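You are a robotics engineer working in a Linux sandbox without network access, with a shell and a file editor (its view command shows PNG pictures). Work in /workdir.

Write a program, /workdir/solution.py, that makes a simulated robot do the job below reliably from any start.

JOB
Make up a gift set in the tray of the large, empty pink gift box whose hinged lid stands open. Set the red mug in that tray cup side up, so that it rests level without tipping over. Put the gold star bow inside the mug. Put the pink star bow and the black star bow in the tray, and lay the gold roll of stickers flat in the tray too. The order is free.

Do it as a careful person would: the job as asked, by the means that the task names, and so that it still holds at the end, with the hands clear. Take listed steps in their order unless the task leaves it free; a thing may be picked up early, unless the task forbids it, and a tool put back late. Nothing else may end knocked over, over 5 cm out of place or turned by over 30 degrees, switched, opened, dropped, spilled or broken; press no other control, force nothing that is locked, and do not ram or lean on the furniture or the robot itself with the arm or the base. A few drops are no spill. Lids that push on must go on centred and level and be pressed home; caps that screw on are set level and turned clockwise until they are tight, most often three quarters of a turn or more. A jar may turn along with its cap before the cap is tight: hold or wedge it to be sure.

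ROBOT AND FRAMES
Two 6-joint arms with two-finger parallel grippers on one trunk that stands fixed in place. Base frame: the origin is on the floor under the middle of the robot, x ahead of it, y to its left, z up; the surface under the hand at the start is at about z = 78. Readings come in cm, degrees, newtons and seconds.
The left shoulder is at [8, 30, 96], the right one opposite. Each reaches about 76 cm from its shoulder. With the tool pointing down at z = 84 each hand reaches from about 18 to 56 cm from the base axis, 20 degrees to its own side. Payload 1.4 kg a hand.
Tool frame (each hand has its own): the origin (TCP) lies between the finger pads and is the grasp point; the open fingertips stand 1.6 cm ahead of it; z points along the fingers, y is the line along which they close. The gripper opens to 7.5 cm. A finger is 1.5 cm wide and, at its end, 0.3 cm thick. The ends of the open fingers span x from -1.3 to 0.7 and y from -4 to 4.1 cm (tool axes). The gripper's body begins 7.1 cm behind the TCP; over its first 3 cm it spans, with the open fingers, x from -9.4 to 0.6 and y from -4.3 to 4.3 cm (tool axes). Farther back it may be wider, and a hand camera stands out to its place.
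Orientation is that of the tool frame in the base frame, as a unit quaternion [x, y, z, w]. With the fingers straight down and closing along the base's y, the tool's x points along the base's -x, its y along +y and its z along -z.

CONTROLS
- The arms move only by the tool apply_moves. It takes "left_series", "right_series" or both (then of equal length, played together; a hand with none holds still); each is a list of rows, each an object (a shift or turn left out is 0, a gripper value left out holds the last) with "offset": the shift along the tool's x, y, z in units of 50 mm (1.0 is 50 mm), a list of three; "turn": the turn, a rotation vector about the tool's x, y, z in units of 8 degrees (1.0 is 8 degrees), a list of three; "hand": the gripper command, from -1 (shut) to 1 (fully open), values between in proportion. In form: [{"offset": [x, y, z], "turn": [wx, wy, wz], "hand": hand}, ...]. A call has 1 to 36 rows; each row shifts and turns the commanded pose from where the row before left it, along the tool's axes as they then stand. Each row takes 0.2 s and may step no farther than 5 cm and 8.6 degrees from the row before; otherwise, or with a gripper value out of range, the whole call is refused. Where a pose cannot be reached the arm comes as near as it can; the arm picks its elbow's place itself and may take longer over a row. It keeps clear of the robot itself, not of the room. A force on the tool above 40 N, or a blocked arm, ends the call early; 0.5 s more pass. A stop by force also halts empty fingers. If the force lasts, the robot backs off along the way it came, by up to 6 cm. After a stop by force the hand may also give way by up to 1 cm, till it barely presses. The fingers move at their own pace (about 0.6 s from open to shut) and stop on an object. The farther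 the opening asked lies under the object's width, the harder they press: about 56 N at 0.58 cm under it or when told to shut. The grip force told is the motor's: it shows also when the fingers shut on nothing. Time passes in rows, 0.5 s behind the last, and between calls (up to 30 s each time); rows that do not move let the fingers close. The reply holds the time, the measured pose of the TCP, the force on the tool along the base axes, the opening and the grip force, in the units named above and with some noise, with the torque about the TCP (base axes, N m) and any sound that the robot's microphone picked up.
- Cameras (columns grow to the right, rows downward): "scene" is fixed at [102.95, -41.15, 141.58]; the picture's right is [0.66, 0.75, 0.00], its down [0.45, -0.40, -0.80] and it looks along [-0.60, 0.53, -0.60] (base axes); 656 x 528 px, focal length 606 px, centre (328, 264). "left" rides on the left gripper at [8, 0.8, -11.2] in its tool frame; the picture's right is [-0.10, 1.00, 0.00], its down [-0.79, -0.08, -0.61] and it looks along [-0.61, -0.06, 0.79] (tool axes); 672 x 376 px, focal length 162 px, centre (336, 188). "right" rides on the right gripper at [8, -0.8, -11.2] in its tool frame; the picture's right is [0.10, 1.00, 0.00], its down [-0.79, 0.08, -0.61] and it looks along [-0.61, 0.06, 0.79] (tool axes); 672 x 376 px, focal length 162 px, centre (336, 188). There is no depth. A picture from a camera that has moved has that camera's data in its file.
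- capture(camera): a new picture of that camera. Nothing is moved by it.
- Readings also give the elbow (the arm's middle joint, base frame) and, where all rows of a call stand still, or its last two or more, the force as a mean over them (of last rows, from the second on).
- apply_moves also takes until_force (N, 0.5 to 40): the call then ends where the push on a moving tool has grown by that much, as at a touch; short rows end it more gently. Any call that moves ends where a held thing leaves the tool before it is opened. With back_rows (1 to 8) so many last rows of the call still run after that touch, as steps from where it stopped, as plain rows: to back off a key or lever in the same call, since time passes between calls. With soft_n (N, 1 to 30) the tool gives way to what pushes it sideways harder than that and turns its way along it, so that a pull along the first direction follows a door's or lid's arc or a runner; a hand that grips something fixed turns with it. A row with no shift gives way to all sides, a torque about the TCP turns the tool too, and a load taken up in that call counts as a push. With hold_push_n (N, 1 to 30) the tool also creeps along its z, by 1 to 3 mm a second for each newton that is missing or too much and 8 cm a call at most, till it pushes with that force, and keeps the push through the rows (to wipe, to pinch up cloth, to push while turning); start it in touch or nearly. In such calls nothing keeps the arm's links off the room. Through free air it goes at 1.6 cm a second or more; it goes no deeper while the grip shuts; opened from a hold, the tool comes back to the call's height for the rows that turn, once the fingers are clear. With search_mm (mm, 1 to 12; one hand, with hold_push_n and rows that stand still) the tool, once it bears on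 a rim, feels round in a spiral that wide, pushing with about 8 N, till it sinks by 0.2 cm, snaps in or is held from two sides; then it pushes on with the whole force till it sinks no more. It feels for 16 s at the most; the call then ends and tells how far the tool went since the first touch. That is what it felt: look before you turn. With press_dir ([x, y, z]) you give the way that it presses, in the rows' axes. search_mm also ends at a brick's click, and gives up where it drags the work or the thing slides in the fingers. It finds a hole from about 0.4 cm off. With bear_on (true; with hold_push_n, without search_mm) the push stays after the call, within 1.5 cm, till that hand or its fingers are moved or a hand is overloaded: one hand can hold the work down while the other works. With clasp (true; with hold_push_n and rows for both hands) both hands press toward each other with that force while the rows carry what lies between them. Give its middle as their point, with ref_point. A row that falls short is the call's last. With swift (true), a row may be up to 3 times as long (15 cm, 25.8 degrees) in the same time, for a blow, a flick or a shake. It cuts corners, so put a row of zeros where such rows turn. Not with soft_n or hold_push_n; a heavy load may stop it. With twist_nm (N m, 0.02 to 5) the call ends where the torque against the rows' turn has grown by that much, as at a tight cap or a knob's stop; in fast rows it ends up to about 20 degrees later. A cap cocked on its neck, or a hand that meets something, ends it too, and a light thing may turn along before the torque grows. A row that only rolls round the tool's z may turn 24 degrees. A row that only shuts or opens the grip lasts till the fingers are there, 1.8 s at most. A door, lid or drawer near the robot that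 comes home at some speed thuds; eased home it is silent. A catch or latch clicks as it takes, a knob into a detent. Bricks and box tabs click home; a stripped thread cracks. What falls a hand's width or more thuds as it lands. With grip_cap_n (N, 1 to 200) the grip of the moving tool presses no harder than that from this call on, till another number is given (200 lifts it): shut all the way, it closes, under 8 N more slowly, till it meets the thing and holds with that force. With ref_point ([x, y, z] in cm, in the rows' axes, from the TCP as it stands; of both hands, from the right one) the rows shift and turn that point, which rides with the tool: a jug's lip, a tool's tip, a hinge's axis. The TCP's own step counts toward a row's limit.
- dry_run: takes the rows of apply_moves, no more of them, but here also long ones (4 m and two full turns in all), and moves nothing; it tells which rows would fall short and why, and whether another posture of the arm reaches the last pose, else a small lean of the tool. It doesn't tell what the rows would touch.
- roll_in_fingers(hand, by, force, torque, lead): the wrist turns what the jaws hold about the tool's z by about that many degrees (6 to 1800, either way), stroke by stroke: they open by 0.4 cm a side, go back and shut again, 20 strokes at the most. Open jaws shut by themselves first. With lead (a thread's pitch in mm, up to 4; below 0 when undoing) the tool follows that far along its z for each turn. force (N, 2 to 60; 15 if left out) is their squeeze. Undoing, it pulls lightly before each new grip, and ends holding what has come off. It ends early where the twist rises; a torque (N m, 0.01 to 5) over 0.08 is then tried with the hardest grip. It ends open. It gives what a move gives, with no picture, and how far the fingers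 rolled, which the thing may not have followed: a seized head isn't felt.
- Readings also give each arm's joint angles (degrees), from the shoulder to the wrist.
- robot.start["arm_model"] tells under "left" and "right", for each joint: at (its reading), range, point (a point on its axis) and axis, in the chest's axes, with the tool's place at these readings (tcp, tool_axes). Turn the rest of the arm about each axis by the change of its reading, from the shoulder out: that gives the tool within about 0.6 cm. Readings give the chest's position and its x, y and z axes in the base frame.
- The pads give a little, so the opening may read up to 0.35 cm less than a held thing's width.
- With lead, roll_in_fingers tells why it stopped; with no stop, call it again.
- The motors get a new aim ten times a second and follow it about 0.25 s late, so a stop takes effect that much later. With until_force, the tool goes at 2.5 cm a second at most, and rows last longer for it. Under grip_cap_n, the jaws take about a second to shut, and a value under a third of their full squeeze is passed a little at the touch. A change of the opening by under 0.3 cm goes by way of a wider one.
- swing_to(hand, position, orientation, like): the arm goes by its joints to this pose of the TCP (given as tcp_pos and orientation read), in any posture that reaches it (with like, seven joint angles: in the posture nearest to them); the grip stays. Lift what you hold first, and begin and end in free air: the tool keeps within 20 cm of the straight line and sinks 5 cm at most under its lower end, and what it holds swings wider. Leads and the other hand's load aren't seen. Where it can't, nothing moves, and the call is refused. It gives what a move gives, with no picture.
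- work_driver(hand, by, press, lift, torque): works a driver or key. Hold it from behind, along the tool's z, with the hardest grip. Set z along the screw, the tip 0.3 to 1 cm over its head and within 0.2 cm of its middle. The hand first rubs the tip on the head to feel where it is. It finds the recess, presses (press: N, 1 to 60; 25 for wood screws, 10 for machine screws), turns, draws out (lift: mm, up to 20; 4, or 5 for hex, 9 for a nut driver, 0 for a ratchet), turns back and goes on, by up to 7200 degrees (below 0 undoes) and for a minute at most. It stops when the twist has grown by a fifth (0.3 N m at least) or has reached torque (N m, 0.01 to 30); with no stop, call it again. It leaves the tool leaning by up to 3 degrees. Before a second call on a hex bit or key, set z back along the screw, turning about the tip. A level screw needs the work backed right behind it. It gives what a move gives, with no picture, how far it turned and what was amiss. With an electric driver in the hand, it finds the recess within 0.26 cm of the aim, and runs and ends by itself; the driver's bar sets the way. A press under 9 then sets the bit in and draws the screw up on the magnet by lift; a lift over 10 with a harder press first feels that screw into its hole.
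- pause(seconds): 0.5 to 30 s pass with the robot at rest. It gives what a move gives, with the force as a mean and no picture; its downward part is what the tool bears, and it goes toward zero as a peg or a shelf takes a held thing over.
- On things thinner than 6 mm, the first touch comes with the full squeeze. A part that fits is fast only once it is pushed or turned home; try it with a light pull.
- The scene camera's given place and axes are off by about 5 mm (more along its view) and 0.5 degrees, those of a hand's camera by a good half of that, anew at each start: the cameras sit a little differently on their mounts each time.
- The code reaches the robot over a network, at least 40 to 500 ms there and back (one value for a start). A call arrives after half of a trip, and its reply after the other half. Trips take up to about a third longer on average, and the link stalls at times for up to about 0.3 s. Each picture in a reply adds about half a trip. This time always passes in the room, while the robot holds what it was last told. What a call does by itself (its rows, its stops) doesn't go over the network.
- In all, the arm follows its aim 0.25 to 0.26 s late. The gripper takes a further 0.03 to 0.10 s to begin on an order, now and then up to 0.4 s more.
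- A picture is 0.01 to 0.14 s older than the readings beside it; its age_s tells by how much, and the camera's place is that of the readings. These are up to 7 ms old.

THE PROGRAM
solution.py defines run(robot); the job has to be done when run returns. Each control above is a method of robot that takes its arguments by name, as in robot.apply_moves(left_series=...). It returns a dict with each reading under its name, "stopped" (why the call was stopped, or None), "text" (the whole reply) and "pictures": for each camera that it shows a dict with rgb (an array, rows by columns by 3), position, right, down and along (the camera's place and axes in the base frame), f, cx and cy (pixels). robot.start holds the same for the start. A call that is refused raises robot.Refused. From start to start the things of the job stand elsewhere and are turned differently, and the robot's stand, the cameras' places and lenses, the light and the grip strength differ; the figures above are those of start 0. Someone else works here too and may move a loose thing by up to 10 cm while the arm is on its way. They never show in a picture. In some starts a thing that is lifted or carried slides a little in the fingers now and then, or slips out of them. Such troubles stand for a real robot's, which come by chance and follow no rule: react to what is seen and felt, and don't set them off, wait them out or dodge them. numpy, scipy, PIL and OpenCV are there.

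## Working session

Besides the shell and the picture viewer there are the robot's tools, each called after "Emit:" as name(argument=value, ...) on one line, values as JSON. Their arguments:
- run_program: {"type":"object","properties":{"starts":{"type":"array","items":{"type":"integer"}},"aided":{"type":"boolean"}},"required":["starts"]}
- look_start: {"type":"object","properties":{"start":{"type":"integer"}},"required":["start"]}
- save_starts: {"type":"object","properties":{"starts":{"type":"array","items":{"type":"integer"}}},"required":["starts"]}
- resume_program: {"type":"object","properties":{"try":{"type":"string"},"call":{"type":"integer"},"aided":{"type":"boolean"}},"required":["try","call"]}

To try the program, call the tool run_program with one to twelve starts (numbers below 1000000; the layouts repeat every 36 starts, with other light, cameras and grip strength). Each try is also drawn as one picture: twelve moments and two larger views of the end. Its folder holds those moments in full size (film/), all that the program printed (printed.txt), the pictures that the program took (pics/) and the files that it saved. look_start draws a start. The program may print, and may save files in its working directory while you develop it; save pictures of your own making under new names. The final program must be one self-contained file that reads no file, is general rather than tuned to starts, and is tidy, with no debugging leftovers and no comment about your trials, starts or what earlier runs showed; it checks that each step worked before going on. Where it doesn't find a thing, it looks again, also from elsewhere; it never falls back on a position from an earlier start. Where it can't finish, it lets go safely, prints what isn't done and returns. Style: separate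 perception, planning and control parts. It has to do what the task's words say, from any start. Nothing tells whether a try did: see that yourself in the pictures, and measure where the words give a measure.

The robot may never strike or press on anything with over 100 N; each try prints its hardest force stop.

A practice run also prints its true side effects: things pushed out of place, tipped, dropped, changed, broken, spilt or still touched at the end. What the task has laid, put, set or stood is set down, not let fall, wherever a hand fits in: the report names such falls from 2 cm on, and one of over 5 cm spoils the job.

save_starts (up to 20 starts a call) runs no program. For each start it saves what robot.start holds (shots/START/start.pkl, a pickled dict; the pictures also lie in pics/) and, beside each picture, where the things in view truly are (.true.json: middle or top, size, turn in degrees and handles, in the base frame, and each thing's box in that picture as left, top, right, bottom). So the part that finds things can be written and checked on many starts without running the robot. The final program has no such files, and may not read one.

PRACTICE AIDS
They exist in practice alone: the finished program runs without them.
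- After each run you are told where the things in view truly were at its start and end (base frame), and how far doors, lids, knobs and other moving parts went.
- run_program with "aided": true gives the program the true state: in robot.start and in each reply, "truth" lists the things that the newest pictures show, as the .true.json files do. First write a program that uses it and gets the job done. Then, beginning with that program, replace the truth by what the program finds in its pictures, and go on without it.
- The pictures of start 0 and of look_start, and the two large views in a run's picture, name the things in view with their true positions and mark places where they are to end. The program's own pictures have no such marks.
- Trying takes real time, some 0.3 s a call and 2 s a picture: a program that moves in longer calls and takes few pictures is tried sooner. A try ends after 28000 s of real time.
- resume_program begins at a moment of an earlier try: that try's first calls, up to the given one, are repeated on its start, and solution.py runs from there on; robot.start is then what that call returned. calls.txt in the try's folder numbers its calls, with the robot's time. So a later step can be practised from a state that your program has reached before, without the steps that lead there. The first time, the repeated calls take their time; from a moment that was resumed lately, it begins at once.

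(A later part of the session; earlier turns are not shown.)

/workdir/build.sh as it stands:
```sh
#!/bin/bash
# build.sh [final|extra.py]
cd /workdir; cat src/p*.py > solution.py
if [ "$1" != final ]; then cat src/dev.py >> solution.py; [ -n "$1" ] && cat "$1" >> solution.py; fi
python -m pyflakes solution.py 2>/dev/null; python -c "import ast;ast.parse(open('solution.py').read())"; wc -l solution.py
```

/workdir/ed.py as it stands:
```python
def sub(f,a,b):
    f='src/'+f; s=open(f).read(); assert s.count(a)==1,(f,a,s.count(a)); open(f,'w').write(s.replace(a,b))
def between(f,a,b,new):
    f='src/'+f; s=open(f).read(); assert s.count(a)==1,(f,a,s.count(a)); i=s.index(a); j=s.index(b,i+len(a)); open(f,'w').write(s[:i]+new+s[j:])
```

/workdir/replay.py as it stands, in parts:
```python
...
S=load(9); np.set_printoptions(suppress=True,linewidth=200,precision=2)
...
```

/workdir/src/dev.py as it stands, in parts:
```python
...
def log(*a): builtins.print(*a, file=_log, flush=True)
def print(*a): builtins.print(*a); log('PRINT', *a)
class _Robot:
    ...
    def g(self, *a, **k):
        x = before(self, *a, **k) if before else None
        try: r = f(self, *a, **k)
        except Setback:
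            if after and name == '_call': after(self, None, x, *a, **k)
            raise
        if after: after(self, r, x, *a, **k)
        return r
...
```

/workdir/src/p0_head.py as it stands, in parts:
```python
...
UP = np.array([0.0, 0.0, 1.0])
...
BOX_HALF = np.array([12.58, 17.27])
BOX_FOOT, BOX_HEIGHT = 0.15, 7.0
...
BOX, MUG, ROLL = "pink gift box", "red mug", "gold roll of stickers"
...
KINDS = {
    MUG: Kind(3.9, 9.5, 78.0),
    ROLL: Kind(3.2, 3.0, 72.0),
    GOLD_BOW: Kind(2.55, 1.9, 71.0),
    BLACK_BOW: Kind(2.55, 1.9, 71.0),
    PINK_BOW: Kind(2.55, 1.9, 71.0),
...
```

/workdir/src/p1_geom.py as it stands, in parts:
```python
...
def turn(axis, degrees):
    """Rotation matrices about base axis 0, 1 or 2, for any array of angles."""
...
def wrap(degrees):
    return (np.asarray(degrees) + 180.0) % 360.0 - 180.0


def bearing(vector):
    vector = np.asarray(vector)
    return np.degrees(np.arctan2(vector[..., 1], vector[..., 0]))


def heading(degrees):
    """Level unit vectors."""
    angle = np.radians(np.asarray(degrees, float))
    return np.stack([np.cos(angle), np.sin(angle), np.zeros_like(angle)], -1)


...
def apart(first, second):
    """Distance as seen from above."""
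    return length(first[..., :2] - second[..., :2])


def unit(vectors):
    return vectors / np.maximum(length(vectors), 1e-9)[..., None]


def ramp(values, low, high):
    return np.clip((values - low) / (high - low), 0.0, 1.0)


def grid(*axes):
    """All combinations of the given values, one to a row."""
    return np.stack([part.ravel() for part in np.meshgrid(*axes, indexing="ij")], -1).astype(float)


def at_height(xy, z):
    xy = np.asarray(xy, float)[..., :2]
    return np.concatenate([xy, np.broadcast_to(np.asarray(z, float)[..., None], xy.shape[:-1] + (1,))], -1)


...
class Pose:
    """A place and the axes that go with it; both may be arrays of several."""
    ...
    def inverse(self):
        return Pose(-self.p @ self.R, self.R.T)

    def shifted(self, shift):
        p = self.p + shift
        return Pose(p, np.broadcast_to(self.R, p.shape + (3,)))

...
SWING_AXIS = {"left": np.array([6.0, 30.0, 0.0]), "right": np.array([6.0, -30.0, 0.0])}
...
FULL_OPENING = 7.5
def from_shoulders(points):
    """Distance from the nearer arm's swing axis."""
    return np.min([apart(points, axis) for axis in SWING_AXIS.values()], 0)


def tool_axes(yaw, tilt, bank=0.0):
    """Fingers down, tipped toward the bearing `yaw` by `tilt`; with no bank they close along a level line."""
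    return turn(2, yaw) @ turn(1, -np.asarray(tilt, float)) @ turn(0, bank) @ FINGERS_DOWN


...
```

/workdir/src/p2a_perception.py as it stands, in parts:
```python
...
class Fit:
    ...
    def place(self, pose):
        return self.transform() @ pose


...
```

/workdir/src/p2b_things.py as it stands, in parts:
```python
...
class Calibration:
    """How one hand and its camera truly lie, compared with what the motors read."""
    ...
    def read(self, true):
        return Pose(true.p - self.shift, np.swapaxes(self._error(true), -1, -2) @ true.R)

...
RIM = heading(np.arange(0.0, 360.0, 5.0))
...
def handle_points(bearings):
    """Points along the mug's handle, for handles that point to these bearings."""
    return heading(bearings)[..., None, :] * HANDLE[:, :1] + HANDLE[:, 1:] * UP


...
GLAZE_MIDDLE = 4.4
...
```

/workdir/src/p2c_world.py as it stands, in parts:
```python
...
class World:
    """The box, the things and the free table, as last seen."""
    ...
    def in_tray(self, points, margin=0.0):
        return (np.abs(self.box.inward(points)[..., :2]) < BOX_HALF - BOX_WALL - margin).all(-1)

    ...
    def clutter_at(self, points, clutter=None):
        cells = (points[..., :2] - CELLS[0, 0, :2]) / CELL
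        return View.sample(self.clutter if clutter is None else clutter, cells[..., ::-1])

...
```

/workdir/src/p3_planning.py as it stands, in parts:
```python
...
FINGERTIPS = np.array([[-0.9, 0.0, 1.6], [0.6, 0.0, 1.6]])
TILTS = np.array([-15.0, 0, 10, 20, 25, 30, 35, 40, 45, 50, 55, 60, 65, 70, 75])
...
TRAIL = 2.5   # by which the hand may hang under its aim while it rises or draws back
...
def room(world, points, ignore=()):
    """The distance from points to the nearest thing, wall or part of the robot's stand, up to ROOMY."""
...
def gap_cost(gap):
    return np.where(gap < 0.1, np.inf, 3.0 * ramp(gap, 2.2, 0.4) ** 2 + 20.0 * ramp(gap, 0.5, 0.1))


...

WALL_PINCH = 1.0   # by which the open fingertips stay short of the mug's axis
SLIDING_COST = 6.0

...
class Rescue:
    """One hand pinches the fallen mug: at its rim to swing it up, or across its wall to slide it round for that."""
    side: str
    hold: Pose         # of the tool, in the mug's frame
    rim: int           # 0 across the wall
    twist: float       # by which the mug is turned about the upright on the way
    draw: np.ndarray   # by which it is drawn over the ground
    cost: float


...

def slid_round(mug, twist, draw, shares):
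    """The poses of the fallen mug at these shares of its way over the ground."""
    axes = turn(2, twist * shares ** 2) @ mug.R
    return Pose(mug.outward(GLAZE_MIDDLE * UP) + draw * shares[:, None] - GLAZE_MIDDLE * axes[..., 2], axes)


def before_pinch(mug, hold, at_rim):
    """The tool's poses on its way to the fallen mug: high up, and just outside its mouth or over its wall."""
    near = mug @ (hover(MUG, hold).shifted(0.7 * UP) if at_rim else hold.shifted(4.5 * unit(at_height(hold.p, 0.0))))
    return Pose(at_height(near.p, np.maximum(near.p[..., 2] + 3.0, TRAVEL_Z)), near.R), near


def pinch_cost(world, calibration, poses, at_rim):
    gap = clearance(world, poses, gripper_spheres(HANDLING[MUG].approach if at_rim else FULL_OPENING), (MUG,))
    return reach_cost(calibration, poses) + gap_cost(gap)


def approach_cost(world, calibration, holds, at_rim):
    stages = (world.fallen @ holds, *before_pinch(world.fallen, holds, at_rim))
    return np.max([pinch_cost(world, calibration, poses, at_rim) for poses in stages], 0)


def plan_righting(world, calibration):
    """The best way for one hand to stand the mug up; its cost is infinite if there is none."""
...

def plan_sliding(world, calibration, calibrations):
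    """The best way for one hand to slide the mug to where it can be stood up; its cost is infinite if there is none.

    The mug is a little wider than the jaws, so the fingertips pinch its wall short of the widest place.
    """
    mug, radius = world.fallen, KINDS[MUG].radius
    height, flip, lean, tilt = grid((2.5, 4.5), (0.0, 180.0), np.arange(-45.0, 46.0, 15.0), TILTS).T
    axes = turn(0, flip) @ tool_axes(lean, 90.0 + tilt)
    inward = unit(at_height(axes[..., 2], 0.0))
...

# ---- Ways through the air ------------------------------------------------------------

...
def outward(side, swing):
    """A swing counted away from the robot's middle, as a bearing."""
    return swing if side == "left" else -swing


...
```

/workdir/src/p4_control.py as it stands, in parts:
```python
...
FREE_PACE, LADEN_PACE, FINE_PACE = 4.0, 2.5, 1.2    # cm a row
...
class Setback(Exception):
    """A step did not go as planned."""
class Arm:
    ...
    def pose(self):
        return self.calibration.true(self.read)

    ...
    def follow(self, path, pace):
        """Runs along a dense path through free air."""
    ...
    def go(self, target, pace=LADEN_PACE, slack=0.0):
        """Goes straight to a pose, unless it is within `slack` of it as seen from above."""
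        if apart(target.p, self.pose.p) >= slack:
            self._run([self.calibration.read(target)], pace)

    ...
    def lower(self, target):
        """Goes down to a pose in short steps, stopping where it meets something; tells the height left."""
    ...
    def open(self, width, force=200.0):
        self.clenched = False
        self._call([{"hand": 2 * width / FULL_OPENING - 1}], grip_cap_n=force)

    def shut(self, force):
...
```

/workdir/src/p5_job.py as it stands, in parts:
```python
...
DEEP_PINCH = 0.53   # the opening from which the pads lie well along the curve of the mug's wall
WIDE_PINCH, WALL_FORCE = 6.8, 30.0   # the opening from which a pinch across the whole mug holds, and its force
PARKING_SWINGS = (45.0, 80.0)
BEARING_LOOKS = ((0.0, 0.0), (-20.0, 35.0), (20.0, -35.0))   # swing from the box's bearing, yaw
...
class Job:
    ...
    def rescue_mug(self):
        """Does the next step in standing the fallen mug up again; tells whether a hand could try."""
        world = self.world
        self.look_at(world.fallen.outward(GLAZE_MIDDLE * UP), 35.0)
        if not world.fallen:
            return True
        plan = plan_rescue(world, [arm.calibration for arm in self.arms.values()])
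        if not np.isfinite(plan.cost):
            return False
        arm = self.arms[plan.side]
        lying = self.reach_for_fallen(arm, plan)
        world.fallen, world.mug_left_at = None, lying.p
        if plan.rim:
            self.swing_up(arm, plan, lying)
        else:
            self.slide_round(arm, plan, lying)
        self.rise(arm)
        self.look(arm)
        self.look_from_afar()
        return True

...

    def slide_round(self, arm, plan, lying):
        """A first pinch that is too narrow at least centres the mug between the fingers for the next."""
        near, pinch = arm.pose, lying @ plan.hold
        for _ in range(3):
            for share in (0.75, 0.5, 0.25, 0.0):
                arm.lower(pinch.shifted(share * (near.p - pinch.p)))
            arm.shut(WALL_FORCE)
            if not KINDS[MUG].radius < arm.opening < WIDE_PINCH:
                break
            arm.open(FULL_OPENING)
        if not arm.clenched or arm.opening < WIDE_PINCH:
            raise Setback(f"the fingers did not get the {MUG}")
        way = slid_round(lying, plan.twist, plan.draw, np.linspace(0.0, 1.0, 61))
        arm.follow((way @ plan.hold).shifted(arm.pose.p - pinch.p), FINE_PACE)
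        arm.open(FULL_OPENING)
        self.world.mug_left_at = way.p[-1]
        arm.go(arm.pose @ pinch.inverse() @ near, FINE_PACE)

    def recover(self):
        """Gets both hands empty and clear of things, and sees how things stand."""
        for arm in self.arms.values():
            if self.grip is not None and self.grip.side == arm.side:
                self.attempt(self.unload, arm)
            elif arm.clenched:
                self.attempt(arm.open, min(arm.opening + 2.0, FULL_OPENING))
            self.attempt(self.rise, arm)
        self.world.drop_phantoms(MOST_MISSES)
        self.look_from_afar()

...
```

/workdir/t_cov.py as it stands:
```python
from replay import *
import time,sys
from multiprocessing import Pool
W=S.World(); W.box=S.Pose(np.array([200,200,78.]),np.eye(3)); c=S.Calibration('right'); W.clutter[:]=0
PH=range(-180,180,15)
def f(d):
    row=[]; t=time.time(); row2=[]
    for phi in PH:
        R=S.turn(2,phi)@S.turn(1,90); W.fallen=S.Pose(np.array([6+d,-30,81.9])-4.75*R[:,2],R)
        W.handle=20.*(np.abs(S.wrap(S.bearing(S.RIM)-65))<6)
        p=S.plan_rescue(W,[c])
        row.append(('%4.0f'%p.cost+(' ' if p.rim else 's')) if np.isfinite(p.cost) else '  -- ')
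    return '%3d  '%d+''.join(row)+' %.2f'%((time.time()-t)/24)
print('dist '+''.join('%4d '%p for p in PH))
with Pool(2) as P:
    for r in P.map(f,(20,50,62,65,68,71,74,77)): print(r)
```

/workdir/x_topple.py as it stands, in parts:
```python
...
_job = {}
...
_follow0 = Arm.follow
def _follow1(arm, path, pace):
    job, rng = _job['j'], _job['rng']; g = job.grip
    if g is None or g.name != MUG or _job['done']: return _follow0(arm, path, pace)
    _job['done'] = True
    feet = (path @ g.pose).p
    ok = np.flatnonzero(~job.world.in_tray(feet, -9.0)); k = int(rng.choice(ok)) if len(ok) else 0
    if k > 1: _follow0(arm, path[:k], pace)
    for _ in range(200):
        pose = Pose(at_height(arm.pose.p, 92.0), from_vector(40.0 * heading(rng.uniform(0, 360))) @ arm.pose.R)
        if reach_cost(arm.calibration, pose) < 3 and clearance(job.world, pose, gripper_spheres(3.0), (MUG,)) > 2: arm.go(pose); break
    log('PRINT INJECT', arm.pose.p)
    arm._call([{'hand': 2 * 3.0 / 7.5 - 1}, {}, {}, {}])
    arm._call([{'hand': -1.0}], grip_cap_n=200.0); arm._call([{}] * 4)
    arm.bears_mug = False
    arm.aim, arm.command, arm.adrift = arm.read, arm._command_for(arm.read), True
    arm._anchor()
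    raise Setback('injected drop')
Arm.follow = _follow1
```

View /workdir/v/inmug.png

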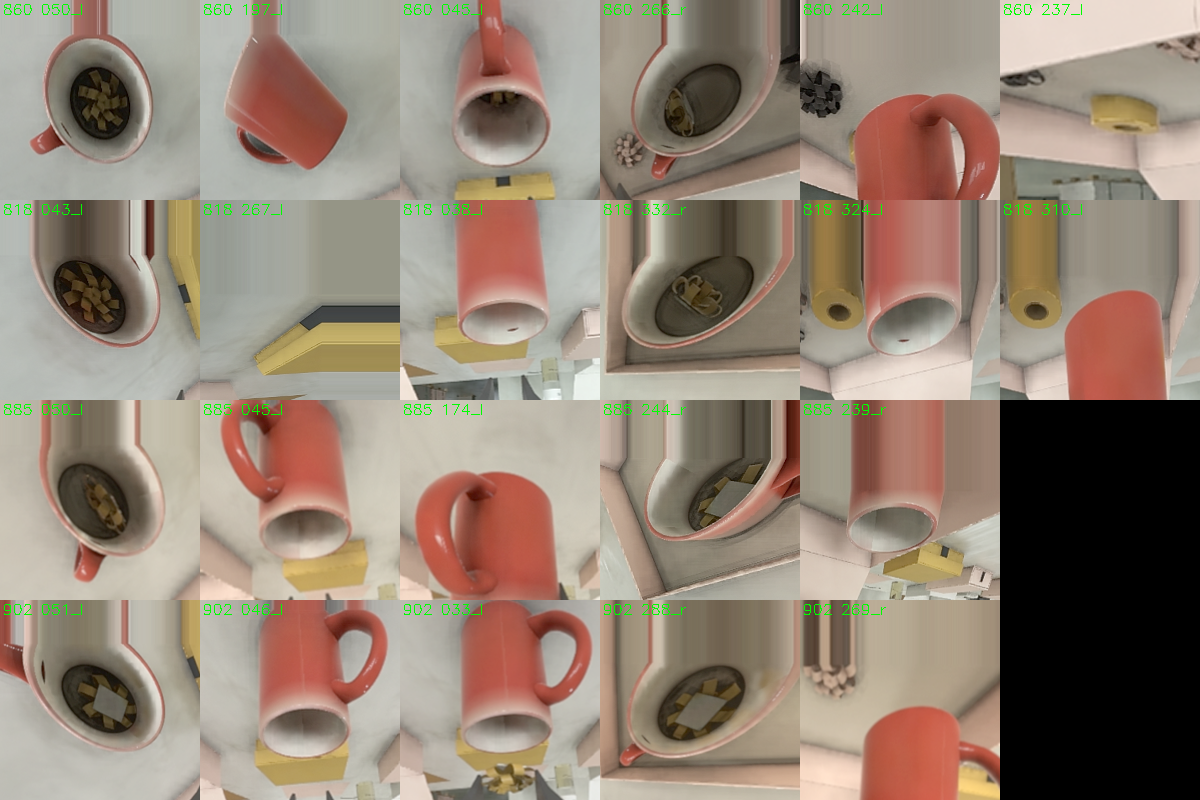

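```bash
cd /workdir && cp -r src src_bak14a && cat > /tmp/ed6.py <<'E'
from ed import sub
p='src/p5_job.py'; s=open(p).read()
a=s.index('    def slide_round('); b=s.index('    def recover(self):')
s=s[:a]+'''    def bring_round(self, arm, plan, lying):
        near, pinch = arm.pose, lying @ plan.hold
        inward = unit(pinch.p - near.p)
        for short in (3.3, 2.2, 1.1):
            arm.lower(pinch.shifted(-short * inward))
        for deeper in (0.0, 0.6, 1.2):
            if deeper:
                arm.open(FULL_OPENING)
            arm.lower(pinch.shifted(deeper * inward))
            arm.shut(WIDE_PINCH_FORCE)
            if not KINDS[MUG].radius < arm.opening < WIDE_PINCH:
                break
        if arm.opening < WIDE_PINCH:
            raise Setback(f"the fingers did not get the {MUG}")
        way = brought_round(lying, plan.twist, plan.draw, np.linspace(0.0, 1.0, 121))
        arm.follow((way @ plan.hold).shifted(arm.pose.p - pinch.p), FINE_PACE)
        arm.open(FULL_OPENING)
        self.world.mug_left_at = way.p[-1]
        arm.go(arm.pose @ pinch.inverse() @ near, FINE_PACE)

'''+s[b:]
s=s.replace('self.slide_round(','self.bring_round(')
s=s.replace("WIDE_PINCH, WALL_FORCE = 6.8, 30.0   # the opening from which a pinch across the whole mug holds, and its force\n","WIDE_PINCH = 6.8    # the opening from which a pinch across the whole mug holds\nWIDE_PINCH_FORCE = 30.0\n")
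open(p,'w').write(s)

p='src/p3_planning.py'; s=open(p).read()
a=s.index('def slid_round('); b=s.index('def before_pinch(')
s=s[:a]+'''def brought_round(mug, twist, draw, shares):
    """The poses of the fallen mug at these shares of its way to another place; it is lifted by the height of `draw`."""
    along, lifted = ramp(shares, 0.25, 0.75), ramp(np.abs(shares - 0.5), 0.5, 0.25)
    axes = turn(2, twist * along ** 2) @ mug.R
    middles = mug.outward(GLAZE_MIDDLE * UP) + draw * np.column_stack([along, along, lifted])
    return Pose(middles - GLAZE_MIDDLE * axes[..., 2], axes)


'''+s[b:]
a=s.index('def plan_sliding('); b=s.index('# ---- Ways through the air')
s=s[:a]+'''def wide_pinches():
    """Tool poses across the lying mug, in its frame, and their costs.

    The mug is a little wider than the jaws, so the fingertips stay short of its widest place.
    """
    height, flip, lean, tilt = grid((2.5, GLAZE_MIDDLE), (0.0, 180.0), np.arange(-45.0, 46.0, 15.0), TILTS).T
    axes = turn(0, flip) @ tool_axes(lean, 90.0 + tilt)
    tips = (axes @ FINGERTIPS[(tilt >= 0).astype(int), :, None])[..., 0]
    holds = Pose(at_height(-unit(axes[:, :2, 2]), height) - tips, axes)
    return holds, (lean / 20) ** 2 + (tilt / 50) ** 2 + 0.5 * (GLAZE_MIDDLE - height)


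def plan_bringing(world, calibration, calibrations):
    """The best way for one hand to bring the mug to where it can be stood up; its cost is infinite if there is none.

    It slides over the table, and is lifted only to get out of the tray.
    """
    mug, kind = world.fallen, KINDS[MUG]
    holds, cost = wide_pinches()
    cost += approach_cost(world, calibration, holds, False)
    index, boxed_in = np.argsort(cost)[:12], world.in_tray(mug.p)
    twist, far, aside = grid(np.arange(-120.0, 121.0, 20.0), (6.0, 12.0, 18.0), (-45.0, 0.0, 45.0)).T
    toward = heading(bearing(SWING_AXIS[calibration.side] - mug.p) + aside)
    draw = (far[:, None] + BOX_HALF[0] * boxed_in) * toward + (BOX_HEIGHT + TRAIL + 1.0) * boxed_in * UP
    mugs = brought_round(mug, twist[:, None], draw[:, None], np.linspace(0.0, 1.0, 13))
    outline = mugs.outward(np.vstack([grid([0.0], (-kind.radius, kind.radius), np.linspace(0.0, kind.height, 3)),
                                      handle_points(bearing(RIM[world.handle.argmax()]))[3]]))
    gap = room(world, outline, (MUG,)).min(-1)
    swept = world.clutter_at(outline) * (apart(outline, mug.outward(GLAZE_MIDDLE * UP)) > 8.0)
    cost = (cost[index, None] + pinch_cost(world, calibration, mugs @ holds[index, None, None], False).max(-1)
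            + gap_cost(gap.min(-1) + max(1.0 - gap[0, 0], 0.0)) + gap_cost(gap[:, -1]) + 20.0 * swept.mean((1, 2))
            + (twist / 90) ** 2 + 0.05 * far + BRINGING_COST)
    after, best, least = copy(world), 0, np.inf
    for way in np.argsort(cost.min(0)):
        if cost[:, way].min() >= least:
            break
        after.fallen = mugs[way, -1]
        once_more = 1.5 * BRINGING_COST + ((from_shoulders(after.fallen.p) - 45.0) / 7.0) ** 2
        total = cost[:, way].min() + min(once_more, *(plan_righting(after, other).cost for other in calibrations))
        if total < least:
            best, least = way, total
    return Rescue(calibration.side, holds[index[cost[:, best].argmin()]], 0, twist[best], draw[best], least)


def plan_rescue(world, calibrations):
    """The next step in standing the fallen mug up; its cost is infinite if there is none."""
    plans = [plan_righting(world, calibration) for calibration in calibrations]
    if min(plan.cost for plan in plans) > 1.5 * BRINGING_COST:
        plans += [plan_bringing(world, calibration, calibrations) for calibration in calibrations]
    return min(plans, key=lambda plan: plan.cost)


'''+s[b:]
s=s.replace('''WALL_PINCH = 1.0   # by which the open fingertips stay short of the mug's axis
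SLIDING_COST = 6.0''','BRINGING_COST = 6.0')
s=s.replace('"""One hand pinches the fallen mug: at its rim to swing it up, or across its wall to slide it round for that."""','"""One hand pinches the fallen mug: at its rim to swing it up, or right across it to bring it round for that."""').replace('# 0 across the wall','# 0 for a pinch right across')
open(p,'w').write(s)
E
PYTHONPATH=. python3 /tmp/ed6.py && sed -i 's/(20,50,62,65,68,71,74,77)/(20,62,71,74)/' t_cov.py && OMP_NUM_THREADS=1 python3 t_cov.py
cat > t_cov2.py <<'E'
from replay import *
import time,sys
from multiprocessing import Pool
W=S.World(); W.box=S.Pose(np.array([72,-9,78.]),S.turn(2,-2)); cs=[S.Calibration(s) for s in S.SIDES]; W.clutter[:]=0
PH=range(-180,180,30)
def f(xy):
    row=[]; t=time.time()
    for phi in PH:
        R=S.turn(2,phi)@S.turn(1,90); W.fallen=S.Pose(np.array([*xy,82.2])-4.75*R[:,2],R)
        W.handle=20.*(np.abs(S.wrap(S.bearing(S.RIM)-65))<6)
        p=S.plan_rescue(W,cs)
        row.append(('%4.0f'%p.cost+(' ' if p.rim else 's')) if np.isfinite(p.cost) else '  -- ')
    return '%10s '%(xy,)+''.join(row)+' %.2f'%((time.time()-t)/12)
print('           '+''.join('%4d '%p for p in PH))
with Pool(2) as P:
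    for r in P.map(f,[(66,1),(66,-9),(71,1),(71,-9),(76,1),(76,-9)]): print(r)
E
OMP_NUM_THREADS=1 python3 t_cov2.py
```

```text
dist -180 -165 -150 -135 -120 -105  -90  -75  -60  -45  -30  -15    0   15   30   45   60   75   90  105  120  135  150  165 
 20    13s  11s   9s   8s   8s   1    0    0    2    4    5    7    7    6    4    2    0    0    0    1    9s  10s   9s  10s 0.13
 62     2    2    1    1    0    0    0    3    8s   8s   8s   8s   8s   8s   8s   8s   8s   3    0    0    0    1    1    2  0.32
 71     6    5    4    4    4    3    7   12s  12s  10s  10s  10s  11s  10s  10s  10s  12s  12s   7    3    4    4    4    5  0.46
 74    --    8    9    7    9   11   --   --   14s  13s  12s  12s  13s  12s  12s  13s  14s  --   --   11    9    7    9    8  0.63
           -180 -150 -120  -90  -60  -30    0   30   60   90  120  150 
   (66, 1)   10s  10s  --   52   15   13s  11s  10s  --   --   15s  11s 0.84
  (66, -9)    9s  10s  --   --   --   12s   8s  10s  --   --   --   11s 0.83
   (71, 1)   12s  --   16s  17   13s  12s  12s  11s  32s  43s  16s  16s 1.12
  (71, -9)   10s  18s  10s  17s  13s  11s   9s  10s  12s  17s  13s  12s 0.97
   (76, 1)   --   --   34s  --   17s  --   --   --   16s  --   20s  --  0.51
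  (76, -9)   18s  21s  13s  --   --   --   --   20s  13s  --   --   16s 0.61
```

```bash
cd /workdir && python3 - <<'E'
s=open('x_topple.py').read()
s=s.replace("    _job['done'] = True\n    feet = (path @ g.pose).p\n","    feet = (path @ g.pose).p\n    if not job.world.in_tray(feet[-1]): return _follow0(arm, path, pace)\n    _job['done'] = True\n")
s=s.replace("ok = np.flatnonzero(~job.world.in_tray(feet, -9.0)); k = int(rng.choice(ok)) if len(ok) else 0","k = len(feet)")
s=s.replace("at_height(arm.pose.p, 92.0)","at_height(arm.pose.p + rng.uniform(-3, 3, 3), 95.0)").replace("> 2: arm.go(pose); break","> 1 and job.world.in_tray((pose @ g.pose).p, 5.0): arm.go(pose); break")
open('x_topple_tray.py','w').write(s)
E
./build.sh && cat x_topple_tray.py >> solution.py
cat > rs.sh <<'E'
# rescue summary: rs.sh 054 712 776 ...
r=$1; shift; for s in "$@"; do echo "== $s"; awk '/INJECT|left the tool|slipped out/{f=1} f' runs/${r}_start$s/log.txt | awk '/truth/{if (match($0,/mug\[[^]]*\](tilt[0-9]+ yaw[-0-9.]+)?/)) t=substr($0,RSTART,RLENGTH)} /^(PICK|PRINT|GOLD|SEARCH|Trace|INSPECT)/{if ($1=="PICK"||$1=="SEARCH"||$1=="INSPECT") print $0, t; else print}' | grep -v "injected" | sed -E 's/ +/ /g; s/\[ /[/g; s/\. /  /g; s/\.\]/]/g; s/ +/ /g; s/hold \[[^]]*\] //' | cut -c1-150 | uniq | head -${N:-14}; done
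E
chmod +x rs.sh
```

```text
2588 solution.py
```

Emit:
run_program(starts=[907,914,923,932,941], aided=true)

```text
start 907: the program ran to its end; ended at 727 s after 451 calls; force stops 0; side effects: mug tipped; mug was dropped, not set down; picture: runs/055_start907/film.png
truly, at the start (base frame, cm): mug middle [61.1, 20.3, 82.7], turned -104.0 degrees; pink large magnetic gift box tray top [72.0, -9.0, 78.2], turned -92.0 degrees; star bow middle [49.9, 38.1, 78.9], turned -76.0 degrees; star bow middle [44.2, 27.1, 78.9], turned 60.0 degrees; star bow middle [33.2, 15.2, 78.9], turned 108.0 degrees; seal sticker roll middle [51.6, -17.6, 79.5], turned 124.0 degrees; cord offcut middle [41.9, -27.0, 78.2]; black rag middle [42.4, -3.0, 78.2]; ribbon spool middle [63.0, 59.0, 79.4], turned -164.0 degrees; large magnetic gift box middle [72.0, -9.0, 81.5], turned -92.0 degrees; gold magnetic gift box ribbon tab middle [80.8, 25.0, 79.3], turned to 0.0 degrees (shut -150.0, open 150.0)
truly, at the end (base frame, cm): mug middle [69.3, -10.0, 82.2], turned -132.0 degrees; pink large magnetic gift box tray top [71.9, -9.0, 78.2], turned -92.0 degrees; star bow middle [68.9, -6.8, 81.4], turned -112.0 degrees; star bow middle [71.6, -13.6, 79.2], turned -7.0 degrees; star bow middle [62.7, -18.9, 79.2], turned 13.0 degrees; seal sticker roll middle [69.3, -18.9, 79.8], turned 103.0 degrees; cord offcut middle [41.9, -27.0, 78.2]; ribbon spool middle [63.0, 59.0, 79.4], turned -164.0 degrees; sliding gift box middle [61.0, 75.0, 80.2], turned -180.0 degrees
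truly, parts that move: gold magnetic gift box ribbon tab turns from -150 (shut) to 150 (open) degrees: 0 at the start, 0 to 0 on the way, 0 at the end; gold magnetic gift box lid turns from 0 (shut) to 125 (open) degrees: -0 at the start, -0 to -0 on the way, -0 at the end; pink magnetic gift box ribbon tab turns from -150 (shut) to 150 (open) degrees: 0 at the start, 0 to 0 on the way, 0 at the end; pink sliding gift box drawer slides from 0 (shut) to 100 (open) mm: -0 at the start, -0 to -0 on the way, -0 at the end; pink sliding gift box ribbon tab turns from -150 (shut) to 150 (open) degrees: -0 at the start, -0 to -0 on the way, -0 at the end; pink large magnetic gift box lid turns from 0 (shut) to 125 (open) degrees: 125 at the start, 125 to 125 on the way, 125 at the end; pink large magnetic gift box ribbon tab turns from -150 (shut) to 150 (open) degrees: -124.6 at the start, -124.6 to -124.2 on the way, -124.2 at the end; pink magnetic gift box lid turns from 0 (shut) to 125 (open) degrees: -0 at the start, -0 to -0 on the way, -0 at the end
Setback: injected drop
Not done: gold star bow

start 914: the program ran to its end; ended at 512 s after 295 calls; force stops 0; side effects: none; picture: runs/055_start914/film.png
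truly, at the start (base frame, cm): mug middle [72.9, 5.5, 82.7], turned 170.0 degrees; pink large magnetic gift box tray top [72.0, -19.0, 78.2], turned -92.0 degrees; star bow middle [49.3, 24.2, 78.9], turned 54.0 degrees; star bow middle [43.1, 13.6, 78.9], turned 102.0 degrees; star bow middle [33.8, 22.5, 78.9], turned -106.0 degrees; seal sticker roll middle [53.4, -40.2, 79.5], turned 17.0 degrees; cord offcut middle [41.9, -37.0, 78.2]; black rag middle [42.4, -13.0, 78.2]; ribbon spool middle [63.0, 49.0, 79.4], turned -164.0 degrees; large magnetic gift box middle [72.0, -19.0, 81.5], turned -92.0 degrees; sliding gift box middle [61.0, 65.0, 80.2], turned -180.0 degrees
truly, at the end (base frame, cm): mug middle [73.5, -24.5, 83.0], turned 46.0 degrees; pink large magnetic gift box tray top [72.0, -19.0, 78.2], turned -92.0 degrees; star bow middle [64.4, -29.4, 79.2], turned 53.0 degrees; star bow middle [64.6, -18.4, 79.2], turned -144.0 degrees; seal sticker roll middle [68.3, -9.1, 79.8], turned 28.0 degrees; cord offcut middle [41.9, -37.0, 78.2]; sliding gift box middle [61.0, 65.0, 80.2], turned -180.0 degrees; ribbon spool middle [63.0, 49.0, 79.4], turned -164.0 degrees; smoothing block middle [61.0, 82.0, 79.1], turned -100.0 degrees
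truly, parts that move: pink sliding gift box ribbon tab turns from -150 (shut) to 150 (open) degrees: -0 at the start, -0 to -0 on the way, -0 at the end; gold magnetic gift box lid turns from 0 (shut) to 125 (open) degrees: -0 at the start, -0 to -0 on the way, -0 at the end; gold magnetic gift box ribbon tab turns from -150 (shut) to 150 (open) degrees: 0 at the start, 0 to 0 on the way, 0 at the end; pink sliding gift box drawer slides from 0 (shut) to 100 (open) mm: -0 at the start, -0 to -0 on the way, -0 at the end; pink large magnetic gift box lid turns from 0 (shut) to 125 (open) degrees: 125 at the start, 125 to 125 on the way, 125 at the end; pink large magnetic gift box ribbon tab turns from -150 (shut) to 150 (open) degrees: -124.6 at the start, -124.6 to -124.3 on the way, -124.4 at the end
Setback: injected drop
The gift set is made up.

start 923: the program ran to its end; ended at 347 s after 204 calls; force stops 0; side effects: mug tipped; mug was dropped, not set down; picture: runs/055_start923/film.png
truly, at the start (base frame, cm): mug middle [63.2, 19.7, 82.7], turned -159.0 degrees; pink large magnetic gift box tray top [67.0, -9.0, 78.2], turned -92.0 degrees; star bow middle [38.1, 42.5, 78.9], turned 169.0 degrees; star bow middle [35.5, 14.8, 78.9], turned -116.0 degrees; star bow middle [38.9, 33.9, 78.9], turned 23.0 degrees; seal sticker roll middle [26.9, -21.3, 79.5], turned 98.0 degrees; cord offcut middle [36.9, -27.0, 78.2]; black rag middle [37.4, -3.0, 78.2]; ribbon spool middle [58.0, 59.0, 79.4], turned -164.0 degrees; large magnetic gift box middle [67.0, -9.0, 81.5], turned -92.0 degrees; gold magnetic gift box ribbon tab middle [75.8, 25.0, 79.3], turned to 0.0 degrees (shut -150.0, open 150.0); gold magnetic gift box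 lid middle [80.8, 25.0, 82.9], turned to -0.0 degrees (shut 0.0, open 125.0); magnetic gift box middle [82.0, 25.0, 80.5], turned -90.0 degrees; pink sliding gift box ribbon tab middle [78.4, 49.0, 80.3], turned to -0.0 degrees (shut -150.0, open 150.0)
truly, at the end (base frame, cm): mug middle [62.6, -8.3, 82.2], turned -164.0 degrees; star bow middle [62.2, -12.7, 79.2], turned -174.0 degrees; star bow middle [61.1, -18.4, 79.2], turned -50.0 degrees; seal sticker roll middle [70.4, -12.2, 79.8], turned 50.0 degrees; ribbon spool middle [58.0, 59.0, 79.4], turned -164.0 degrees; cord offcut middle [36.9, -27.0, 78.2]
truly, parts that move: gold magnetic gift box ribbon tab turns from -150 (shut) to 150 (open) degrees: 0 at the start, 0 to 0 on the way, 0 at the end; gold magnetic gift box lid turns from 0 (shut) to 125 (open) degrees: -0 at the start, -0 to -0 on the way, -0 at the end; pink sliding gift box ribbon tab turns from -150 (shut) to 150 (open) degrees: -0 at the start, -0 to -0 on the way, -0 at the end; pink magnetic gift box ribbon tab turns from -150 (shut) to 150 (open) degrees: 0 at the start, 0 to 0 on the way, 0 at the end; pink sliding gift box drawer slides from 0 (shut) to 100 (open) mm: -0 at the start, -0 to -0 on the way, -0 at the end; pink large magnetic gift box lid turns from 0 (shut) to 125 (open) degrees: 125 at the start, 125 to 125 on the way, 125 at the end; pink large magnetic gift box ribbon tab turns from -150 (shut) to 150 (open) degrees: -124.6 at the start, -124.7 to -124.6 on the way, -124.7 at the end; pink magnetic gift box lid turns from 0 (shut) to 125 (open) degrees: -0 at the start, -0 to -0 on the way, -0 at the end
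Setback: the black star bow is not where it was
Setback: injected drop
The gift set is made up.

start 932: the program ran to its end; ended at 289 s after 187 calls; force stops 0; side effects: mug was dropped, not set down; picture: runs/055_start932/film.png
truly, at the start (base frame, cm): mug middle [57.1, 31.2, 82.7], turned 179.0 degrees; pink large magnetic gift box tray top [67.0, -4.0, 78.2], turned -92.0 degrees; star bow middle [44.2, 31.6, 78.9], turned 54.0 degrees; star bow middle [34.2, 32.5, 78.9], turned 16.0 degrees; star bow middle [22.7, 17.0, 78.9], turned -23.0 degrees; seal sticker roll middle [48.9, -16.2, 79.5], turned 96.0 degrees; cord offcut middle [36.9, -22.0, 78.2]; black rag middle [37.4, 2.0, 78.2]; sliding gift box middle [56.0, 80.0, 80.2], turned -180.0 degrees; large magnetic gift box middle [67.0, -4.0, 81.5], turned -92.0 degrees
truly, at the end (base frame, cm): mug middle [62.6, -8.4, 83.0], turned 158.0 degrees; pink large magnetic gift box tray top [67.0, -4.0, 78.2], turned -92.0 degrees; star bow middle [63.4, 5.4, 79.2], turned -14.0 degrees; star bow middle [56.6, -18.2, 80.7], turned -134.0 degrees; seal sticker roll middle [71.6, -13.0, 79.8], turned 112.0 degrees; ribbon spool middle [58.0, 64.0, 79.4], turned -164.0 degrees; cord offcut middle [36.9, -22.0, 78.2]
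truly, parts that move: pink large magnetic gift box lid turns from 0 (shut) to 125 (open) degrees: 125 at the start, 125 to 125 on the way, 125 at the end; gold magnetic gift box ribbon tab turns from -150 (shut) to 150 (open) degrees: 0 at the start, 0 to 0 on the way, 0 at the end; gold magnetic gift box lid turns from 0 (shut) to 125 (open) degrees: -0 at the start, -0 to -0 on the way, -0 at the end; pink sliding gift box drawer slides from 0 (shut) to 100 (open) mm: -0 at the start, -0 to -0 on the way, -0 at the end; pink sliding gift box ribbon tab turns from -150 (shut) to 150 (open) degrees: -0 at the start, -0 to -0 on the way, -0 at the end; pink magnetic gift box ribbon tab turns from -150 (shut) to 150 (open) degrees: 0 at the start, 0 to 0 on the way, 0 at the end; pink magnetic gift box lid turns from 0 (shut) to 125 (open) degrees: -0 at the start, -0 to -0 on the way, -0 at the end; pink large magnetic gift box ribbon tab turns from -150 (shut) to 150 (open) degrees: -124.6 at the start, -124.6 to -124.6 on the way, -124.6 at the end
Setback: injected drop
The gift set is made up.

start 941: the program ran to its end; ended at 470 s after 303 calls; force stops 0; side effects: none; picture: runs/055_start941/film.png
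truly, at the start (base frame, cm): mug middle [64.1, 25.0, 82.7], turned -157.0 degrees; pink large magnetic gift box tray top [67.0, -9.0, 78.2], turned -92.0 degrees; star bow middle [37.1, 35.7, 78.9], turned 104.0 degrees; star bow middle [46.6, 15.8, 78.9], turned -68.0 degrees; star bow middle [36.1, 21.6, 78.9], turned 96.0 degrees; seal sticker roll middle [45.7, -21.5, 79.5], turned 176.0 degrees; cord offcut middle [36.9, -27.0, 78.2]; black rag middle [37.4, -3.0, 78.2]; large magnetic gift box middle [67.0, -9.0, 81.5], turned -92.0 degrees; ribbon spool middle [58.0, 59.0, 79.4], turned -164.0 degrees; gold magnetic gift box ribbon tab middle [75.8, 25.0, 79.3], turned to 0.0 degrees (shut -150.0, open 150.0); gold magnetic gift box lid middle [80.8, 25.0, 82.9], turned to -0.0 degrees (shut 0.0, open 125.0); magnetic gift box middle [82.0, 25.0, 80.5], turned -90.0 degrees
truly, at the end (base frame, cm): mug middle [61.5, 0.0, 83.0], turned -136.0 degrees; pink large magnetic gift box tray top [67.0, -8.8, 78.2], turned -92.0 degrees; star bow middle [62.6, 0.0, 81.4], turned -178.0 degrees; star bow middle [63.0, -17.0, 79.2], turned -94.0 degrees; star bow middle [60.7, -22.9, 79.2], turned -6.0 degrees; seal sticker roll middle [73.1, -13.9, 79.8], turned -179.0 degrees; ribbon spool middle [58.0, 59.0, 79.4], turned -164.0 degrees; cord offcut middle [36.9, -27.0, 78.2]
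truly, parts that move: gold magnetic gift box ribbon tab turns from -150 (shut) to 150 (open) degrees: 0 at the start, 0 to 0 on the way, 0 at the end; gold magnetic gift box lid turns from 0 (shut) to 125 (open) degrees: -0 at the start, -0 to -0 on the way, -0 at the end; pink magnetic gift box ribbon tab turns from -150 (shut) to 150 (open) degrees: 0 at the start, 0 to 0 on the way, 0 at the end; pink sliding gift box ribbon tab turns from -150 (shut) to 150 (open) degrees: -0 at the start, -0 to -0 on the way, -0 at the end; pink sliding gift box drawer slides from 0 (shut) to 100 (open) mm: -0 at the start, -0 to -0 on the way, -0 at the end; pink large magnetic gift box lid turns from 0 (shut) to 125 (open) degrees: 125 at the start, 125 to 125 on the way, 125 at the end; pink large magnetic gift box ribbon tab turns from -150 (shut) to 150 (open) degrees: -124.6 at the start, -125.4 to -124.6 on the way, -125.4 at the end
Setback: the black star bow is not where it was
Setback: injected drop
The gift set is made up.
```

```bash
cd /workdir && cp final_v3.py solution.py; ./rs.sh 055 907 914 923 932 941
```

```text
== 907
PRINT INJECT [64.1 6.47 96.16]
SEARCH ['red mug'] {'pink star bow'} mug[70.4 -9 82.2]tilt68 yaw-132.0
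SEARCH [] set() mug[70.4 -9 82.2]tilt68 yaw-132.0
INSPECT [] set() mug[70.4 -9 82.2]tilt68 yaw-132.0
GOLD False 6.2
SEARCH ['gold star bow'] set() mug[70.4 -9 82.2]tilt68 yaw-132.0
GOLD False 6.0
SEARCH ['gold star bow'] set() mug[70.4 -9 82.2]tilt68 yaw-132.0
GOLD None 8.6
SEARCH ['gold star bow'] set() mug[70.4 -9 82.2]tilt68 yaw-132.0
GOLD None 8.4
SEARCH ['gold star bow'] set() mug[70.4 -9 82.2]tilt68 yaw-132.0
GOLD None 8.4
PRINT Not done: gold star bow
== 914
PRINT INJECT [67.94 -31.1 95.96]
SEARCH ['red mug'] set() mug[71.9 -16.9 81.4]tilt89 yaw5.0
PICK rescue right rim 0 twist 0.0 draw [-18.72 -24.18 10.5 ] cost 17.0 tool [-73 -11 46] mug[71.9 -16.9 81.4]tilt89 yaw5.0
PICK rescue right rim -1 twist 0.0 draw [-0 0 0] cost 0.0 tool [50 -7 -83] mug[53.5 -40.6 81.1]tilt89 yaw5.0
PICK red mug right [-21 50 0] rim -1 -> tray [71.32 -25.55 78.3 ] cost 1.5 mug[53.6 -48.7 82.8]
INSPECT [] set() mug[71.7 -26 83 ]
GOLD True 4.0
PRINT The gift set is made up.
== 923
PRINT INJECT [63.02 6.25 94.52]
SEARCH ['red mug'] set() mug[62.6 -7.9 82.2]tilt70 yaw-164.0
SEARCH [] set() mug[62.6 -7.9 82.2]tilt70 yaw-164.0
INSPECT [] set() mug[62.6 -7.9 82.2]tilt70 yaw-164.0
GOLD None 4.2
PRINT The gift set is made up.
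== 932
PRINT INJECT [58.72 -5.01 96.4 ]
INSPECT [] set() mug[64.2 -8.1 83 ]
GOLD True 2.3
PRINT The gift set is made up.
== 941
PRINT INJECT [62.62 5.98 94.32]
PICK rescue left rim 0 twist -20.0 draw [-18.02 -4.51 10.5 ] cost 47.9 tool [-100 61 32] mug[65.4 -8.9 81.4]tilt89 yaw-159.0
PICK rescue right rim 1 twist 0.0 draw [0 -0 0] cost 0.0 tool [-33 -8 84] mug[47.6 -13.6 81.1]tilt89 yaw180.0
PICK red mug left [-41 50 0] rim 1 -> tray [63.02 0.36 78.3 ] cost 1.2 mug[47.1 -5.5 82.9]tilt1 yaw-158.0
INSPECT [] set() mug[63.1 1 83 ]
GOLD True 4.1
PRINT The gift set is made up.
```

```bash
cd /workdir && ls && wc -l src/*.py && cat build.sh
```

```text
a_mug.py
allplan.sh
bl.sh
bowset.py
build.sh
cal0.pkl
cal1.pkl
calset.pkl
calset.py
crop.py
ctl.py
data.py
devlib.py
e1.py
e10.py
e2.py
e3.py
e4.py
e5.py
e6.py
e7.py
e8.py
e9.py
ed.py
final_v1.py
final_v2.py
final_v3.py
fl.sh
flip.pkl
inmug.py
jumps.py
lastbows.py
layouts.txt
lg.sh
lifts.py
load.py
mkmugset.py
mont.py
mugres.pkl
mugs.py
named.pkl
ov.py
pics
pnp0.py
rej.txt
replay.py
rl.sh
rs.sh
runs
shots
slides.py
slides2.py
sm.sh
solution.py
src
src_bak10
src_bak11
src_bak12
src_bak13
src_bak14a
src_bak3
src_bak4
src_bak5
src_bak6
src_bak7
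src_bak8
src_bak9
st0.pkl
start0
t_1002.py
t_402.py
t_472.py
t_472b.py
t_472c.py
t_472d.py
t_765.py
t_765b.py
t_a.py
t_beam.py
t_bows.py
t_box.py
t_c354.py
t_cal.py
t_cal2.py
t_cal3.py
t_cov.py
t_cov2.py
t_crop.py
t_d.py
t_dims.py
t_err.py
t_fall.py
t_fall2.py
t_fall3.py
t_fall4.py
t_false.py
t_fb.py
t_feat.py
t_flip.py
t_geo.py
t_held.py
t_held2.py
t_held3.py
t_l.py
t_lag.py
t_learn.py
t_like.py
t_map.py
t_maps.py
t_model.py
t_mount.py
t_mug.py
t_mug2.py
t_mug3.py
t_mug4.py
t_mug5.py
t_named.py
t_plan.py
t_prof.py
t_reach.py
t_rej.py
t_right.py
t_right2.py
t_sing.py
t_sing2.py
t_size.py
t_size2.py
t_size3.py
t_size4.py
t_size5.py
t_slide.py
t_start.py
t_start2.py
t_trav.py
t_trav2.py
t_vp.py
t_wb.py
t_x.py
unused.py
v
x1.py
x_flip.py
x_nocal.py
x_resume.py
x_slip.py
x_topple.py
x_topple_tray.py
x_trav.py
    94 src/dev.py
    48 src/p0_head.py
   240 src/p1_geom.py
   324 src/p2a_perception.py
   308 src/p2b_things.py
   321 src/p2c_world.py
   655 src/p3_planning.py
   182 src/p4_control.py
   416 src/p5_job.py
  2588 total
#!/bin/bash
# build.sh [final|extra.py]
cd /workdir; cat src/p*.py > solution.py
if [ "$1" != final ]; then cat src/dev.py >> solution.py; [ -n "$1" ] && cat "$1" >> solution.py; fi
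python -m pyflakes solution.py 2>/dev/null; python -c "import ast;ast.parse(open('solution.py').read())"; wc -l solution.py
```

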